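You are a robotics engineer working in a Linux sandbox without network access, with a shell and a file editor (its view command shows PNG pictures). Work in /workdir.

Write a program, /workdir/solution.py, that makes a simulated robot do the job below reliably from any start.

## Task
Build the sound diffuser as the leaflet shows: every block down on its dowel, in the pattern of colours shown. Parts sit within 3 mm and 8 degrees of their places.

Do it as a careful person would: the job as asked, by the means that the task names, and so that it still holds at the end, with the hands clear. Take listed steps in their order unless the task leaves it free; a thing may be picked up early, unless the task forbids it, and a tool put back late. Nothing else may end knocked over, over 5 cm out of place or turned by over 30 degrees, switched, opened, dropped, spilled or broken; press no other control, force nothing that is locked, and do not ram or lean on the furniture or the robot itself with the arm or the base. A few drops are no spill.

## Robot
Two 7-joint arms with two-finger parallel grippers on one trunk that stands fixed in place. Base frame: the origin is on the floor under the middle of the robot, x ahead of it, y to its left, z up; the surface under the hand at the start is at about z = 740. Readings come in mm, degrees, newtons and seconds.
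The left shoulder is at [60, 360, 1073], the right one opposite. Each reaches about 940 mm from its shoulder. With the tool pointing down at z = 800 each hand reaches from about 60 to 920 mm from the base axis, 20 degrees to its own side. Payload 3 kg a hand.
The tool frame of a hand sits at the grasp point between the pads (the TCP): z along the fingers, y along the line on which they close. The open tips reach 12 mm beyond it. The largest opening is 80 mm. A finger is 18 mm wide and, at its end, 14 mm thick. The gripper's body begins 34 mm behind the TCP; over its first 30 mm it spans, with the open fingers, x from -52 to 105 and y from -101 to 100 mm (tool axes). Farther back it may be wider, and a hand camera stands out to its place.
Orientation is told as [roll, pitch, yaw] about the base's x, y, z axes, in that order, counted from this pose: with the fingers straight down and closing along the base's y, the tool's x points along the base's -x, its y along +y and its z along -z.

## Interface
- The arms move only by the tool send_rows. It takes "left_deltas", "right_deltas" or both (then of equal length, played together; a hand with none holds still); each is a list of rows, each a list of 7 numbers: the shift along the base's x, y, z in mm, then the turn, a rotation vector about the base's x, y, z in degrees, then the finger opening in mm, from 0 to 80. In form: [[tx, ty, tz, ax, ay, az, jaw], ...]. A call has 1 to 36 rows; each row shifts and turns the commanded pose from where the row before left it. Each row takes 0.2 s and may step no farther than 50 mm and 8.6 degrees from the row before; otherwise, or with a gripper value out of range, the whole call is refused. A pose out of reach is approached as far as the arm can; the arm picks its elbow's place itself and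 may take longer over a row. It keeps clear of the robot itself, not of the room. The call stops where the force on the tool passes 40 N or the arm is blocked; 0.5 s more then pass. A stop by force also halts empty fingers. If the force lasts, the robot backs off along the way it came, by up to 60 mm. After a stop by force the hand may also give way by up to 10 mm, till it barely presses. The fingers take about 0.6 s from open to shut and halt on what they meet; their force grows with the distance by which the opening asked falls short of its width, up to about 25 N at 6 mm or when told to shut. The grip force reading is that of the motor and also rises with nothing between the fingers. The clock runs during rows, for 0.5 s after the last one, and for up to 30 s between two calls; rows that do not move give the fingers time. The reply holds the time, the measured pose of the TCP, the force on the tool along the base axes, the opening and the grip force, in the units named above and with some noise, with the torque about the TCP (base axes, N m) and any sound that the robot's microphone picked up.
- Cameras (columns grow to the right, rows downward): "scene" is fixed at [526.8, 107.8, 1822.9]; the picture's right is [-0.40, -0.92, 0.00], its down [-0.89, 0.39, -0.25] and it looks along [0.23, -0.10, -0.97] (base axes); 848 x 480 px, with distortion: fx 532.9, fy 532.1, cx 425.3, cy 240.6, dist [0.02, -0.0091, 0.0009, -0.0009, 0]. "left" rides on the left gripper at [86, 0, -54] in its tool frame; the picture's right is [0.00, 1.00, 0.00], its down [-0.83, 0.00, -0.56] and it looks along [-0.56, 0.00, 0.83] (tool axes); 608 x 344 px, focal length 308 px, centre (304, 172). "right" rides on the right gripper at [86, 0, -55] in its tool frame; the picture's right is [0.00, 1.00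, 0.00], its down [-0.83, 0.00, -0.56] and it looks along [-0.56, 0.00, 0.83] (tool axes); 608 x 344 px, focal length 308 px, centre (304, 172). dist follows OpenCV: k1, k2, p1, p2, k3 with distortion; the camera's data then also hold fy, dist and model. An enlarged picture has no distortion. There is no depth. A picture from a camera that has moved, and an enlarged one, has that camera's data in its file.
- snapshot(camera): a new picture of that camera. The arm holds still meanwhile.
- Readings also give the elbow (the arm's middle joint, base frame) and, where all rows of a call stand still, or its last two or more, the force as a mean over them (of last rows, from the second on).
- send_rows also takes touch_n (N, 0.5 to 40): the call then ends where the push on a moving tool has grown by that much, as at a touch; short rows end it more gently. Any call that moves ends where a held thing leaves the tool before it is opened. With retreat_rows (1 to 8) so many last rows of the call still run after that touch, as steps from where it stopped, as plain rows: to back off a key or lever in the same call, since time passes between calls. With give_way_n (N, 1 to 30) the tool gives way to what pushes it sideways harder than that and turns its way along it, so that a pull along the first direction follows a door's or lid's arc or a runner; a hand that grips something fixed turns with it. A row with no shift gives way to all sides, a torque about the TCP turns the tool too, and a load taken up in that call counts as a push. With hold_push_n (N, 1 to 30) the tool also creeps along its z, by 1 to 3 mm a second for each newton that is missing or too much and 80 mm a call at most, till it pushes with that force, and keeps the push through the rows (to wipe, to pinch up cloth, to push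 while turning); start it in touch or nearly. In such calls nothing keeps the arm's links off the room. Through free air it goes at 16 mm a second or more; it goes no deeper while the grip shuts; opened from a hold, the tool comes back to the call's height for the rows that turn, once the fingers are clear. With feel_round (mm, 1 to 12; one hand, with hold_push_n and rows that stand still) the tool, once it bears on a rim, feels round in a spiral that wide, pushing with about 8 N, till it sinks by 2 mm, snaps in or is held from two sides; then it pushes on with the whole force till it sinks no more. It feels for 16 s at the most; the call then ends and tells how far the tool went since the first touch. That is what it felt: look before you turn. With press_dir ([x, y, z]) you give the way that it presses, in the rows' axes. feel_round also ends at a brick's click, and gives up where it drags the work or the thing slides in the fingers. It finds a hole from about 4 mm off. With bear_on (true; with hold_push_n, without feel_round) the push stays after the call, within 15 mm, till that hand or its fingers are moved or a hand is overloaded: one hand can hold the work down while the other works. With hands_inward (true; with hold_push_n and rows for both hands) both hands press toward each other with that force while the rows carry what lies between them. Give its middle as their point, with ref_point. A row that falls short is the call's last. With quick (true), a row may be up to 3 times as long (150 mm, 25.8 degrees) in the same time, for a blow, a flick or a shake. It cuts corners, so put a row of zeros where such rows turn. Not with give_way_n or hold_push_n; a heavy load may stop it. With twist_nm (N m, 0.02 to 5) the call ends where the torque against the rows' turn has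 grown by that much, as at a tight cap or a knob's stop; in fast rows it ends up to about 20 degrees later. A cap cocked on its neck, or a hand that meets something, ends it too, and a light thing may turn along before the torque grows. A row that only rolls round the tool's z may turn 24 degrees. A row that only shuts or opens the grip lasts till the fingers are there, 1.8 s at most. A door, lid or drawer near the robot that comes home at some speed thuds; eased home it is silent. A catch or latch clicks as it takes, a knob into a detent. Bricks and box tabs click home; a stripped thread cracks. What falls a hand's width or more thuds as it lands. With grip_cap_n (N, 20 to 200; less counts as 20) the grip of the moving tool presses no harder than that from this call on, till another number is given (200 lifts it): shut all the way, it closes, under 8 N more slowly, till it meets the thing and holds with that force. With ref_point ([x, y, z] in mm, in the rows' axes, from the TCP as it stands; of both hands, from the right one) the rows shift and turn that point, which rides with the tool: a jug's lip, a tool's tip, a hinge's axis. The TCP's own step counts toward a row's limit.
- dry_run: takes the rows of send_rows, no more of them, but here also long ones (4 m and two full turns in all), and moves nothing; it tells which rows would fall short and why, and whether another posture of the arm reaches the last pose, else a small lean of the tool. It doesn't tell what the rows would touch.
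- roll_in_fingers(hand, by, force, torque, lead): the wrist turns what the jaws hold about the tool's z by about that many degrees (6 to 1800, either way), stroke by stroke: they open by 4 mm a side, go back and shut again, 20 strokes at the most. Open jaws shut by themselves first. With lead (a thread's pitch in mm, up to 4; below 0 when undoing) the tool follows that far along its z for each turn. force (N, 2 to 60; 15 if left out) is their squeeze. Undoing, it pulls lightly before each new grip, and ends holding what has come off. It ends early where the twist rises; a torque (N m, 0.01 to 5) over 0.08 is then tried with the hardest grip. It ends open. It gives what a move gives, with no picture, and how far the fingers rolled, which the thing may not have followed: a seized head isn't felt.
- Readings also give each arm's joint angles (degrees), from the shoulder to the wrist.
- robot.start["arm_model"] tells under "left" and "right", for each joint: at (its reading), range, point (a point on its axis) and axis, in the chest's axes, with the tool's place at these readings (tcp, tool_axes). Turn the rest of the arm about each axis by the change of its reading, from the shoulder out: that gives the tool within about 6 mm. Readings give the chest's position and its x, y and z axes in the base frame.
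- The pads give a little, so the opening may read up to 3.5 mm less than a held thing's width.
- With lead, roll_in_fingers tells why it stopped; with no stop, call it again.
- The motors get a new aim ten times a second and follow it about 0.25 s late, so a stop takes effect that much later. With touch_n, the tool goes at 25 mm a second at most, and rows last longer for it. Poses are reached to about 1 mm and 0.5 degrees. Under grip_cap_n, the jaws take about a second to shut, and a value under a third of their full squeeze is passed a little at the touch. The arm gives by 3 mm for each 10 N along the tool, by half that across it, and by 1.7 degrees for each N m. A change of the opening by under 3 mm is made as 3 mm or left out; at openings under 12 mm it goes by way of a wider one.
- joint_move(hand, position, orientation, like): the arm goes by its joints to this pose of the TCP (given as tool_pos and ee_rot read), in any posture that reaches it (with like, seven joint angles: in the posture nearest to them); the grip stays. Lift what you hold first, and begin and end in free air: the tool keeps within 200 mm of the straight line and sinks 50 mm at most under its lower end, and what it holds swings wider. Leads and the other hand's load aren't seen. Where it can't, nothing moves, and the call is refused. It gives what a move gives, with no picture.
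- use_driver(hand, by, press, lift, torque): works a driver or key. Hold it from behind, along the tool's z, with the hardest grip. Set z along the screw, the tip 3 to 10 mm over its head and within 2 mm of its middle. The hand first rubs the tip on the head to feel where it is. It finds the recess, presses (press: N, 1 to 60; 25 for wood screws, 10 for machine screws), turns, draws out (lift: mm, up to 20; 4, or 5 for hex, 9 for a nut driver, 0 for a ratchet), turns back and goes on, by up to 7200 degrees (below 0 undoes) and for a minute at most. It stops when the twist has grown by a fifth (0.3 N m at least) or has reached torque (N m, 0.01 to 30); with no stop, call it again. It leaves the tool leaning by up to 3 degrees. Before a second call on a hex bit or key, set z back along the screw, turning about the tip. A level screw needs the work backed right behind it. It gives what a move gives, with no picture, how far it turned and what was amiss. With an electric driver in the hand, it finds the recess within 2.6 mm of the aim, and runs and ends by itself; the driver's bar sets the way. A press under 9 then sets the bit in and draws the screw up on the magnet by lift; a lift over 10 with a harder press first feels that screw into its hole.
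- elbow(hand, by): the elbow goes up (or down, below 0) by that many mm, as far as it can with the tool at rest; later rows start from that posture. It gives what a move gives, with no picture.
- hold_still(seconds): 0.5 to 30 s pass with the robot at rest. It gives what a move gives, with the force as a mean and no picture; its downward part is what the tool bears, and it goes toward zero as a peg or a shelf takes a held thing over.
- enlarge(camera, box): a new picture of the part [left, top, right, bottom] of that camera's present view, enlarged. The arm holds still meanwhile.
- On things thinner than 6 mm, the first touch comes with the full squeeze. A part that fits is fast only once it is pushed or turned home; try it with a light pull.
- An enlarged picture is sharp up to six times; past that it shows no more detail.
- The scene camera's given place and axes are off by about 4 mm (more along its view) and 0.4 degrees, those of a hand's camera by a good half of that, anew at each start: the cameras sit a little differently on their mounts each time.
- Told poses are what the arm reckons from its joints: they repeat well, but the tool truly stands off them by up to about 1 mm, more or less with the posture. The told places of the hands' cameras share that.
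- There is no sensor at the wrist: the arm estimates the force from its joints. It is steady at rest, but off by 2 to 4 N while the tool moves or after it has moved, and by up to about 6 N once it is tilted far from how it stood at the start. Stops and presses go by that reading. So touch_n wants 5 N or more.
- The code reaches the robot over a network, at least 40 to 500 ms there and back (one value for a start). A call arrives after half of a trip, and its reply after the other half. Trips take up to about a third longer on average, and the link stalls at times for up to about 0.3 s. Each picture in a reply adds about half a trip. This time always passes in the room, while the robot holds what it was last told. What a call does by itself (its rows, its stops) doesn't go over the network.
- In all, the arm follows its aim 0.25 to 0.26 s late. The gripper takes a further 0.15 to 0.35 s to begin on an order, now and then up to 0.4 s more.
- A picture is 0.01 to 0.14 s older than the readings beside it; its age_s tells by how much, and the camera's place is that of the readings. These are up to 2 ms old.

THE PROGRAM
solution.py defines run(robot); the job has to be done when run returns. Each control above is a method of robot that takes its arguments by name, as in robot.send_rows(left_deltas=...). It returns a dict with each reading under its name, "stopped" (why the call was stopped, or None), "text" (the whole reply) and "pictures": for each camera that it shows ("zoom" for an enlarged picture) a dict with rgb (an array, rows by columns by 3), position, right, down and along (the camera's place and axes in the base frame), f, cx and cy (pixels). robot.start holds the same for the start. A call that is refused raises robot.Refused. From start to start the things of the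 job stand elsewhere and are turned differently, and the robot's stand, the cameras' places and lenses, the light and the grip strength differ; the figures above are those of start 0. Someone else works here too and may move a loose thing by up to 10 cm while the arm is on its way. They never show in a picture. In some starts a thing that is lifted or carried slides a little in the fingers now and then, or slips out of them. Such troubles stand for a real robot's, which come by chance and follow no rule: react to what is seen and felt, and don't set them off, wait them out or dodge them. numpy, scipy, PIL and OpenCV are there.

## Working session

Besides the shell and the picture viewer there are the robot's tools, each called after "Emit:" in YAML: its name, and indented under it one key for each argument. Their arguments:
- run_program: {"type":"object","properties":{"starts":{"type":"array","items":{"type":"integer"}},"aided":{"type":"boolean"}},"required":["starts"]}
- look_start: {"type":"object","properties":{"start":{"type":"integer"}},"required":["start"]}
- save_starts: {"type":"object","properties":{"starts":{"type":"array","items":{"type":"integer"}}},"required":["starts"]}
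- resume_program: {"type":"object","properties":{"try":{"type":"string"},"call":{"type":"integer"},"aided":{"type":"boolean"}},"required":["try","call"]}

Start 0 reads:
time: 0.0
left_tool_pos: [481.5, 61.1, 1000.6]
left_ee_rot: [0.0, 0.0, 0.0]
left_wrist_force: [0.0, 0.0, 0.0]
left_wrist_torque: [0.0, 0.0, 0.0]
left_opening: 80.0
left_gripper_force: 0.0
left_joint angles: [26.5, -0.4, 8.9, 130.1, 0.1, 50.2, 35.3]
left_elbow: [125.1, 313.0, 1390.1]
right_tool_pos: [527.2, -296.5, 985.3]
right_ee_rot: [0.0, 0.1, 0.0]
right_wrist_force: [0.0, 0.0, 0.0]
right_wrist_torque: [0.0, 0.0, 0.0]
right_opening: 80.0
right_gripper_force: 0.0
right_joint angles: [4.8, -6.2, 2.9, 139.6, 0.4, 46.7, 7.4]
right_elbow: [107.1, -352.1, 1396.2]
chest position: [-0.0, 0.1, 1072.9]
chest axes: [[1.0, 0.0, 0.0], [0.0, 1.0, 0.0], [0.0, 0.0, 1.0]]
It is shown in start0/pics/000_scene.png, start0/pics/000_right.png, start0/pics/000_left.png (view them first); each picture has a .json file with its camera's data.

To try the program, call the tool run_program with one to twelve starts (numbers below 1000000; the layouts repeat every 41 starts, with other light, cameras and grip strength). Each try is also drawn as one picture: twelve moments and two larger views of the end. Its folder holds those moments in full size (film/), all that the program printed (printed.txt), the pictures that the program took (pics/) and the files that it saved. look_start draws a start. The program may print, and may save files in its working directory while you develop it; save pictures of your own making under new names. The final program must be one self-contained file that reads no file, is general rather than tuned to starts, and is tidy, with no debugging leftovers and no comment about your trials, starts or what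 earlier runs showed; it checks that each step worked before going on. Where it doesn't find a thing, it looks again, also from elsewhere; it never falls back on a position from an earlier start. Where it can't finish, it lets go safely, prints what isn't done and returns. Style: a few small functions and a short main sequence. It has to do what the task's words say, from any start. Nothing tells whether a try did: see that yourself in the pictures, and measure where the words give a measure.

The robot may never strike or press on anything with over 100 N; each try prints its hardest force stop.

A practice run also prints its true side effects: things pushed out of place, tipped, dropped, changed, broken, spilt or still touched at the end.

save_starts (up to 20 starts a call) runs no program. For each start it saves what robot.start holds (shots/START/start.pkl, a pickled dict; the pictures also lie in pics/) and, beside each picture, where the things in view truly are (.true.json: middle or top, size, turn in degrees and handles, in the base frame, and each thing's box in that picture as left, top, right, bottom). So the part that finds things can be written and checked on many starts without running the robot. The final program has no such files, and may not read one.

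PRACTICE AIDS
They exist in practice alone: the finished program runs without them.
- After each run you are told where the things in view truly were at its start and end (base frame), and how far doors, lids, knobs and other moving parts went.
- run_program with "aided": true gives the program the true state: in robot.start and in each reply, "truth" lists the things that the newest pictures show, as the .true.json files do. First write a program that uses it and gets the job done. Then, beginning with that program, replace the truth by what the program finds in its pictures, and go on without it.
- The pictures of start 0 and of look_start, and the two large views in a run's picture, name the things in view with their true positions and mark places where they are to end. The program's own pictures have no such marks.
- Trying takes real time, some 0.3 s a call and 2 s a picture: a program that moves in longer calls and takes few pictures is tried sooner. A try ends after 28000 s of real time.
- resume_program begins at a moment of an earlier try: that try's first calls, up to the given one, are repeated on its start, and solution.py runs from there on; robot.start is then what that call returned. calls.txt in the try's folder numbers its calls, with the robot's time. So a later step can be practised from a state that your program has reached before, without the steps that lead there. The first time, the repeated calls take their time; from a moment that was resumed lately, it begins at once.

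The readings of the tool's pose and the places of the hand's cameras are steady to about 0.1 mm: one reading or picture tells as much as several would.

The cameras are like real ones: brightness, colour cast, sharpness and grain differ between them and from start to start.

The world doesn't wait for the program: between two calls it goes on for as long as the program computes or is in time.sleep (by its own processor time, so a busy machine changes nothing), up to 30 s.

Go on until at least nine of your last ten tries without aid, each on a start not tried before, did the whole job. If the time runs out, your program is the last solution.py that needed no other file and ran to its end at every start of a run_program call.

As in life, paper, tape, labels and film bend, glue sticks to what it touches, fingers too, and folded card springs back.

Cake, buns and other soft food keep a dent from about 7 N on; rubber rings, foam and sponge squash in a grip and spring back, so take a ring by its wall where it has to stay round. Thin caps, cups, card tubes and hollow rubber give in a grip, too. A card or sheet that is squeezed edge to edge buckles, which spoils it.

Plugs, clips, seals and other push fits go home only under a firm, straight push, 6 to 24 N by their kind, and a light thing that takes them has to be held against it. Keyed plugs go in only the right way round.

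```bash
cd /workdir; ls -laR . | head -50; cat start0/pics/*.json; nproc; free -g; python3 -c "import cv2, scipy, numpy; print(cv2.__version__, scipy.__version__, numpy.__version__)"
```

```text
.:
total 16
drwxr-xr-x  4 agent agent 4096 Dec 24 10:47 .
drwxr-xr-x 22 root  root  4096 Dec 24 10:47 ..
drwxr-xr-x  2 agent agent 4096 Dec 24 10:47 pics
drwxr-xr-x  3 agent agent 4096 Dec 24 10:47 start0

./pics:
total 8
drwxr-xr-x 2 agent agent 4096 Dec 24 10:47 .
drwxr-xr-x 4 agent agent 4096 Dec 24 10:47 ..

./start0:
total 12
drwxr-xr-x 3 agent agent 4096 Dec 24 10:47 .
drwxr-xr-x 4 agent agent 4096 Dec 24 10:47 ..
drwxr-xr-x 2 agent agent 4096 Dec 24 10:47 pics

./start0/pics:
total 1168
drwxr-xr-x 2 agent agent   4096 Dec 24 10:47 .
drwxr-xr-x 3 agent agent   4096 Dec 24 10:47 ..
-rw-r--r-- 1 agent agent    193 Jan  1  1970 000_left.json
-rw-r--r-- 1 agent agent 315517 Jan  1  1970 000_left.png
-rw-r--r-- 1 agent agent    196 Jan  1  1970 000_right.json
-rw-r--r-- 1 agent agent 271120 Jan  1  1970 000_right.png
-rw-r--r-- 1 agent agent    274 Jan  1  1970 000_scene.json
-rw-r--r-- 1 agent agent 578755 Jan  1  1970 000_scene.png
{"position": [395.6, 61.7, 1054.0], "right": [0.0012, 1.0, -0.0008], "down": [0.8269, -0.0005, 0.5623], "along": [0.5623, -0.0013, -0.8269], "f": 307.6, "cx": 304.0, "cy": 172.0, "age_s": 0.11}{"position": [441.3, -296.7, 1040.5], "right": [0.0021, 1.0, -0.0007], "down": [0.8278, -0.0014, 0.5611], "along": [0.5611, -0.0017, -0.8278], "f": 307.6, "cx": 304.0, "cy": 172.0, "age_s": 0.117}{"position": [526.8, 107.8, 1822.9], "right": [-0.4003, -0.9164, 0.0], "down": [-0.8876, 0.3878, -0.2485], "along": [0.2277, -0.0995, -0.9686], "f": 532.9, "cx": 425.3, "cy": 240.6, "fy": 532.1, "dist": [0.02, -0.0091, 0.0009, -0.0009, 0], "model": "radial", "age_s":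 0.106}2
               total        used        free      shared  buff/cache   available
Mem:               3           0           3           0           0           3
Swap:              0           0           0
4.12.0 1.16.1 2.3.5
```

View /workdir/start0/pics/000_scene.png

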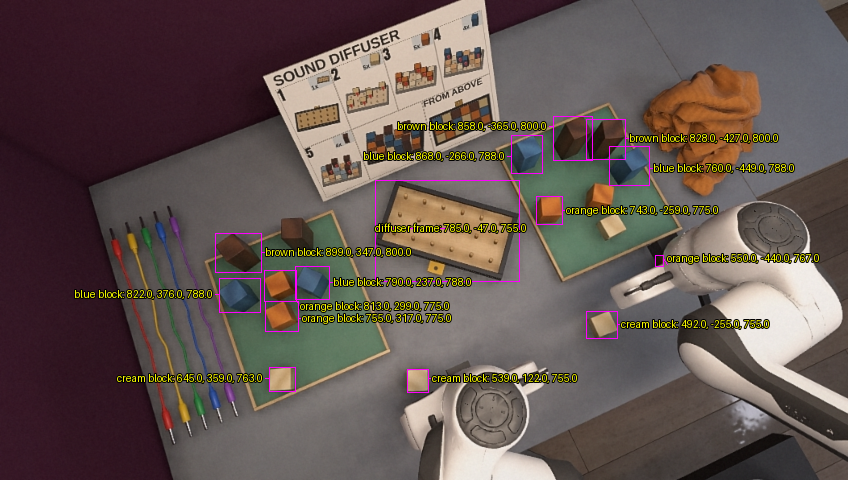

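View /workdir/start0/pics/000_right.png

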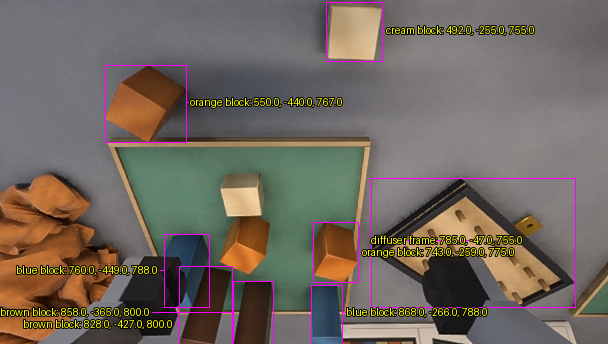

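View /workdir/start0/pics/000_left.png

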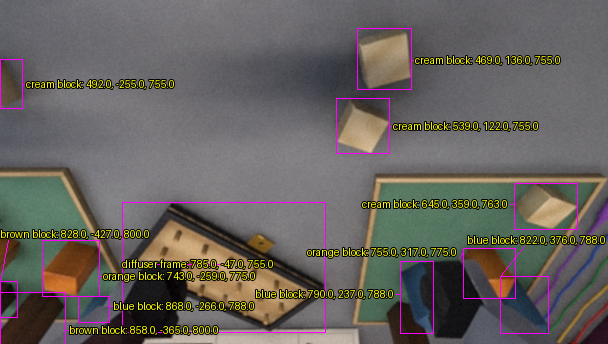

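Emit:
save_starts:
  starts: [0,1,2,3,4,5,6,7,8,9,10,11,12,13,14,15,16,17,18,19]

```text
shots/0: start.pkl, pics/000_scene.true.json, pics/000_right.true.json, pics/000_left.true.json
shots/1: start.pkl, pics/000_scene.true.json, pics/000_right.true.json, pics/000_left.true.json
shots/2: start.pkl, pics/000_scene.true.json, pics/000_right.true.json, pics/000_left.true.json
shots/3: start.pkl, pics/000_scene.true.json, pics/000_right.true.json, pics/000_left.true.json
shots/4: start.pkl, pics/000_scene.true.json, pics/000_right.true.json, pics/000_left.true.json
shots/5: start.pkl, pics/000_scene.true.json, pics/000_right.true.json, pics/000_left.true.json
shots/6: start.pkl, pics/000_scene.true.json, pics/000_right.true.json, pics/000_left.true.json
shots/7: start.pkl, pics/000_scene.true.json, pics/000_right.true.json, pics/000_left.true.json
shots/8: start.pkl, pics/000_scene.true.json, pics/000_right.true.json, pics/000_left.true.json
shots/9: start.pkl, pics/000_scene.true.json, pics/000_right.true.json, pics/000_left.true.json
shots/10: start.pkl, pics/000_scene.true.json, pics/000_right.true.json, pics/000_left.true.json
shots/11: start.pkl, pics/000_scene.true.json, pics/000_right.true.json, pics/000_left.true.json
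shots/12: start.pkl, pics/000_scene.true.json, pics/000_right.true.json, pics/000_left.true.json
shots/13: start.pkl, pics/000_scene.true.json, pics/000_right.true.json, pics/000_left.true.json
shots/14: start.pkl, pics/000_scene.true.json, pics/000_right.true.json, pics/000_left.true.json
shots/15: start.pkl, pics/000_scene.true.json, pics/000_right.true.json, pics/000_left.true.json
shots/16: start.pkl, pics/000_scene.true.json, pics/000_right.true.json, pics/000_left.true.json
shots/17: start.pkl, pics/000_scene.true.json, pics/000_right.true.json, pics/000_left.true.json
shots/18: start.pkl, pics/000_scene.true.json, pics/000_right.true.json, pics/000_left.true.json
shots/19: start.pkl, pics/000_scene.true.json, pics/000_right.true.json, pics/000_left.true.json
```

Emit:
look_start:
  start: 1

```text
time: 0.0
left_tool_pos: [582.6, 227.1, 1031.9]
left_ee_rot: [0.0, 0.0, 0.1]
left_wrist_force: [0.0, 0.0, 0.0]
left_wrist_torque: [0.0, 0.0, 0.0]
left_opening: 80.1
left_gripper_force: 0.0
left_joint angles: [9.5, 1.0, 4.8, 123.4, -0.1, 55.6, 14.4]
left_elbow: [144.9, 339.1, 1388.1]
right_tool_pos: [489.1, -330.6, 1044.2]
right_ee_rot: [0.0, 0.0, 0.1]
right_wrist_force: [0.0, 0.0, 0.0]
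right_wrist_torque: [0.0, 0.0, 0.0]
right_opening: 80.1
right_gripper_force: 0.1
right_joint angles: [-0.3, -18.5, 4.1, 142.7, 1.5, 55.9, 2.6]
right_elbow: [38.0, -353.9, 1399.1]
chest position: [0.1, 0.2, 1072.8]
chest axes: [[1.0, 0.0004, 0.0], [-0.0004, 1.0, 0.0], [0.0, 0.0, 1.0]]
pictures: runs/002_start1/pics/000_scene.png, runs/002_start1/pics/000_right.png, runs/002_start1/pics/000_left.png
```

```bash
cd /workdir; ls shots/0 shots/0/pics; cat shots/0/pics/000_scene.true.json; echo; python3 -c "
import pickle
s=pickle.load(open('shots/0/start.pkl','rb'))
for k,v in s.items():
    if k=='pictures':
        for c,p in v.items(): print(c,{a:(b if a!='rgb' else b.shape) for a,b in p.items()})
    else: print(k,repr(v))
"
```

```text
shots/0:
pics
start.pkl

shots/0/pics:
000_left.json
000_left.png
000_left.true.json
000_right.json
000_right.png
000_right.true.json
000_scene.json
000_scene.png
000_scene.true.json
{"time_s": 0.0, "things": [{"name": "diffuser frame", "centre": [785.0, -47.0, 755.0], "size": [268.0, 168.0, 31.0], "yaw": 50.0, "tilt": 0, "foot_top_z": [740.0, 771.0], "box": [375, 180, 519, 281]}, {"name": "cream block", "centre": [645.0, 359.0, 763.0], "size": [40.0, 40.0, 30.0], "yaw": -20.0, "tilt": 0, "foot_top_z": [748.0, 778.0], "box": [269, 367, 295, 391]}, {"name": "orange block", "centre": [550.0, -440.0, 767.0], "size": [40.0, 40.0, 55.0], "yaw": 143.0, "tilt": 0, "foot_top_z": [740.0, 795.0], "box": [655, 255, 663, 266]}, {"name": "cream block", "centre": [469.0, 136.0, 755.0], "size": [40.0, 40.0, 30.0], "yaw": 16.0, "tilt": 0, "foot_top_z": [740.0, 770.0]}, {"name": "blue block", "centre": [822.0, 376.0, 788.0], "size": [40.0, 40.0, 80.0], "yaw": -165.0, "tilt": 0, "foot_top_z": [748.0, 828.0], "box": [219, 278, 260, 312]}, {"name": "brown block",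 "centre": [899.0, 347.0, 800.0], "size": [40.0, 40.0, 105.0], "yaw": 105.0, "tilt": 0, "foot_top_z": [748.0, 853.0], "box": [215, 233, 261, 272]}, {"name": "orange block", "centre": [743.0, -259.0, 775.0], "size": [40.0, 40.0, 55.0], "yaw": -21.0, "tilt": 0, "foot_top_z": [748.0, 803.0], "box": [536, 196, 562, 224]}, {"name": "orange block", "centre": [755.0, 317.0, 775.0], "size": [40.0, 40.0, 55.0], "yaw": -86.0, "tilt": 0, "foot_top_z": [748.0, 803.0], "box": [265, 301, 298, 331]}, {"name": "brown block", "centre": [858.0, -365.0, 800.0], "size": [40.0, 40.0, 105.0], "yaw": -88.0, "tilt": 0, "foot_top_z": [748.0, 853.0], "box": [553, 116, 592, 160]}, {"name": "blue block", "centre": [868.0, -266.0, 788.0], "size": [40.0, 40.0, 80.0], "yaw": 91.0, "tilt": 0, "foot_top_z": [748.0, 828.0], "box": [511, 135, 542, 173]}, {"name": "cream block", "centre": [492.0, -255.0, 755.0], "size": [40.0, 40.0, 30.0], "yaw": -92.0, "tilt": 0, "foot_top_z": [740.0, 770.0], "box": [586, 311, 617, 338]}, {"name": "orange block", "centre": [813.0, 299.0, 775.0], "size": [40.0, 40.0, 55.0], "yaw": -87.0, "tilt": 0, "foot_top_z": [748.0, 803.0], "box": [264, 270, 296, 301]}, {"name": "blue block", "centre": [760.0, -449.0, 788.0], "size": [40.0, 40.0, 80.0], "yaw": -86.0, "tilt": 0, "foot_top_z": [748.0, 828.0], "box": [609, 146, 649, 185]}, {"name": "blue block", "centre": [790.0, 237.0, 788.0], "size": [40.0, 40.0, 80.0], "yaw": 43.0, "tilt": 0, "foot_top_z": [748.0, 828.0], "box": [295, 266, 329, 299]}, {"name": "cream block", "centre": [539.0, 122.0, 755.0], "size": [40.0, 40.0, 30.0], "yaw": 69.0, "tilt": 0, "foot_top_z": [740.0, 770.0], "box": [407, 369, 428, 392]}, {"name": "brown block", "centre": [828.0, -427.0, 800.0], "size": [40.0, 40.0, 105.0], "yaw": 162.0, "tilt": 0, "foot_top_z":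 [748.0, 853.0], "box": [586, 119, 625, 159]}]}
stopped None
text 'time: 0.0\nleft_tool_pos: [481.5, 61.1, 1000.6]\nleft_ee_rot: [0.0, 0.0, 0.0]\nleft_wrist_force: [0.0, 0.0, 0.0]\nleft_wrist_torque: [0.0, 0.0, 0.0]\nleft_opening: 80.0\nleft_gripper_force: 0.0\nleft_joint angles: [26.5, -0.4, 8.9, 130.1, 0.1, 50.2, 35.3]\nleft_elbow: [125.1, 313.0, 1390.1]\nright_tool_pos: [527.2, -296.5, 985.3]\nright_ee_rot: [0.0, 0.1, 0.0]\nright_wrist_force: [0.0, 0.0, 0.0]\nright_wrist_torque: [0.0, 0.0, 0.0]\nright_opening: 80.0\nright_gripper_force: 0.0\nright_joint angles: [4.8, -6.2, 2.9, 139.6, 0.4, 46.7, 7.4]\nright_elbow: [107.1, -352.1, 1396.2]\nchest position: [-0.0, 0.1, 1072.9]\nchest axes: [[1.0, 0.0, 0.0], [0.0, 1.0, 0.0], [0.0, 0.0, 1.0]]'
time 0.0
left_tool_pos [481.5, 61.1, 1000.6]
left_ee_rot [0.0, 0.0, 0.0]
left_wrist_force [0.0, 0.0, 0.0]
left_wrist_torque [0.0, 0.0, 0.0]
left_opening 80.0
left_gripper_force 0.0
left_joint angles [26.5, -0.4, 8.9, 130.1, 0.1, 50.2, 35.3]
left_elbow [125.1, 313.0, 1390.1]
right_tool_pos [527.2, -296.5, 985.3]
right_ee_rot [0.0, 0.1, 0.0]
right_wrist_force [0.0, 0.0, 0.0]
right_wrist_torque [0.0, 0.0, 0.0]
right_opening 80.0
right_gripper_force 0.0
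right_joint angles [4.8, -6.2, 2.9, 139.6, 0.4, 46.7, 7.4]
right_elbow [107.1, -352.1, 1396.2]
chest position [-0.0, 0.1, 1072.9]
chest axes [[1.0, 0.0, 0.0], [0.0, 1.0, 0.0], [0.0, 0.0, 1.0]]
scene {'position': array([ 526.8,  107.8, 1822.9]), 'right': array([-0.4003, -0.9164,  0.    ]), 'down': array([-0.8876,  0.3878, -0.2485]), 'along': array([ 0.2277, -0.0995, -0.9686]), 'f': 532.9, 'cx': 425.3, 'cy': 240.6, 'fy': 532.1, 'dist': array([ 0.02  , -0.0091,  0.0009, -0.0009,  0.    ]), 'model': 'radial', 'age_s': 0.106, 'rgb': (480, 848, 3)}
right {'position': array([ 441.3, -296.7, 1040.5]), 'right': array([ 2.1e-03,  1.0e+00, -7.0e-04]), 'down': array([ 0.8278, -0.0014,  0.5611]), 'along': array([ 0.5611, -0.0017, -0.8278]), 'f': 307.6, 'cx': 304.0, 'cy': 172.0, 'age_s': 0.117, 'rgb': (344, 608, 3)}
left {'position': array([ 395.6,   61.7, 1054. ]), 'right': array([ 1.2e-03,  1.0e+00, -8.0e-04]), 'down': array([ 8.269e-01, -5.000e-04,  5.623e-01]), 'along': array([ 0.5623, -0.0013, -0.8269]), 'f': 307.6, 'cx': 304.0, 'cy': 172.0, 'age_s': 0.11, 'rgb': (344, 608, 3)}
arm_model {'left': {'at': [26.45, -0.37, 8.88, 130.09, 0.08, 50.24, 35.3], 'range': [[-164.0, 164.0], [-99.0, 99.0], [-164.0, 164.0], [6.0, 174.0], [-164.0, 164.0], [-33.0, 179.0], [-209.0, 119.0]], 'point': [[60.0, 360.0, 0.0], [60.0, 360.0, 0.0], [58.2, 360.9, 316.0], [125.5, 313.2, 316.5], [409.5, 112.1, 134.5], [409.5, 112.1, 134.5], [481.4, 61.2, 27.6]], 'axis': [[0.0, 0.0, -1.0], [0.4455, 0.8953, 0.0], [0.0058, -0.0029, -1.0], [0.5783, 0.8158, 0.001], [-0.6278, 0.4443, 0.6392], [0.5776, 0.8163, -0.0001], [-0.0004, 0.0004, 1.0]], 'slides': [False, False, False, False, False, False, False], 'tcp': [481.4, 61.1, -72.4], 'tool_axes': [[-1.0, -0.0004, -0.0004], [-0.0004, 1.0, -0.0004], [0.0004, -0.0004, -1.0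]]}, 'right': {'at': [4.82, -6.22, 2.93, 139.55, 0.45, 46.71, 7.45], 'range': [[-164.0, 164.0], [-99.0, 99.0], [-164.0, 164.0], [6.0, 174.0], [-164.0, 164.0], [-33.0, 179.0], [-209.0, 119.0]], 'point': [[60.0, -360.0, 0.0], [60.0, -360.0, 0.0], [25.9, -362.9, 314.1], [107.1, -351.8, 323.1], [440.1, -307.7, 119.5], [440.1, -307.7, 119.5], [527.3, -296.4, 12.4]], 'axis': [[0.0, 0.0, 1.0], [-0.084, 0.9965, 0.0], [-0.108, -0.0091, 0.9941], [-0.1345, 0.9909, -0.0055], [0.7212, 0.094, -0.6863], [-0.1292, 0.9916, 0.0002], [-0.0009, 0.0, -1.0]], 'slides': [False, False, False, False, False, False, False], 'tcp': [527.2, -296.4, -87.6], 'tool_axes': [[-1.0, 0.0005, 0.0009], [0.0005, 1.0, 0.0], [-0.0009, 0.0, -1.0]]}}
```

View /workdir/runs/002_start1/pics/000_scene.png

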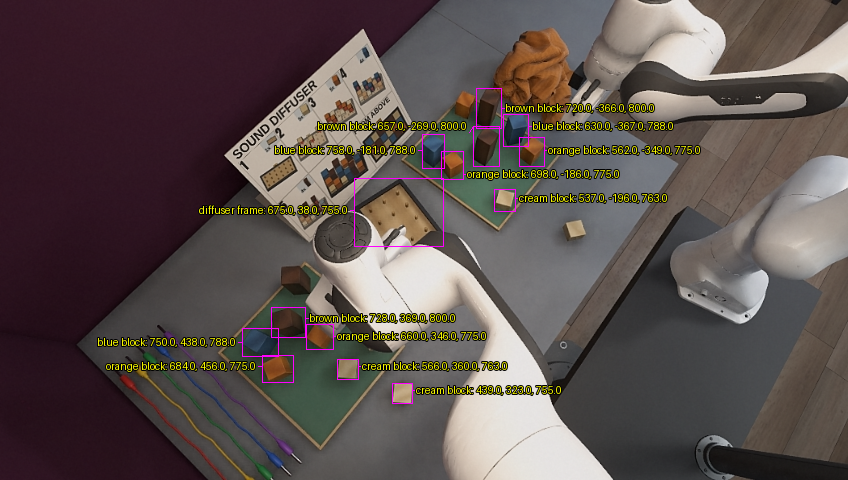

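Emit:
save_starts:
  starts: [20,21,22,23,24,25,26,27,28,29,30,31,32,33,34,35,36,37,38,39]

```text
shots/20: start.pkl, pics/000_scene.true.json, pics/000_right.true.json, pics/000_left.true.json
shots/21: start.pkl, pics/000_scene.true.json, pics/000_right.true.json, pics/000_left.true.json
shots/22: start.pkl, pics/000_scene.true.json, pics/000_right.true.json, pics/000_left.true.json
shots/23: start.pkl, pics/000_scene.true.json, pics/000_right.true.json, pics/000_left.true.json
shots/24: start.pkl, pics/000_scene.true.json, pics/000_right.true.json, pics/000_left.true.json
shots/25: start.pkl, pics/000_scene.true.json, pics/000_right.true.json, pics/000_left.true.json
shots/26: start.pkl, pics/000_scene.true.json, pics/000_right.true.json, pics/000_left.true.json
shots/27: start.pkl, pics/000_scene.true.json, pics/000_right.true.json, pics/000_left.true.json
shots/28: start.pkl, pics/000_scene.true.json, pics/000_right.true.json, pics/000_left.true.json
shots/29: start.pkl, pics/000_scene.true.json, pics/000_right.true.json, pics/000_left.true.json
shots/30: start.pkl, pics/000_scene.true.json, pics/000_right.true.json, pics/000_left.true.json
shots/31: start.pkl, pics/000_scene.true.json, pics/000_right.true.json, pics/000_left.true.json
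shots/32: start.pkl, pics/000_scene.true.json, pics/000_right.true.json, pics/000_left.true.json
shots/33: start.pkl, pics/000_scene.true.json, pics/000_right.true.json, pics/000_left.true.json
shots/34: start.pkl, pics/000_scene.true.json, pics/000_right.true.json, pics/000_left.true.json
shots/35: start.pkl, pics/000_scene.true.json, pics/000_right.true.json, pics/000_left.true.json
shots/36: start.pkl, pics/000_scene.true.json, pics/000_right.true.json, pics/000_left.true.json
shots/37: start.pkl, pics/000_scene.true.json, pics/000_right.true.json, pics/000_left.true.json
shots/38: start.pkl, pics/000_scene.true.json, pics/000_right.true.json, pics/000_left.true.json
shots/39: start.pkl, pics/000_scene.true.json, pics/000_right.true.json, pics/000_left.true.json
```

```bash
cd /workdir; mkdir -p dev view; cat > dev/mont.py <<'E'
import cv2,sys,numpy as np
def mont(files,cols,out,scale=1):
    ims=[cv2.imread(f) for f in files]
    ims=[cv2.resize(i,None,fx=scale,fy=scale,interpolation=cv2.INTER_AREA if scale<1 else cv2.INTER_CUBIC) for i in ims]
    h=max(i.shape[0] for i in ims);w=max(i.shape[1] for i in ims)
    rows=(len(ims)+cols-1)//cols
    M=np.zeros((rows*h,cols*w,3),np.uint8)
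    for k,i in enumerate(ims):
        M[k//cols*h:k//cols*h+i.shape[0],k%cols*w:k%cols*w+i.shape[1]]=i
    cv2.imwrite(out,M)
if __name__=='__main__':
    mont(sys.argv[4:],int(sys.argv[2]),sys.argv[1],float(sys.argv[3]))
E
python3 dev/mont.py view/m1.png 2 1 shots/{2,3,4,5,6,7}/pics/000_scene.png
python3 dev/mont.py view/m2.png 3 0.7 shots/{8,9,10,11,12,13,14,15,16,17,18,19}/pics/000_scene.png
```

```text
(no output)
```

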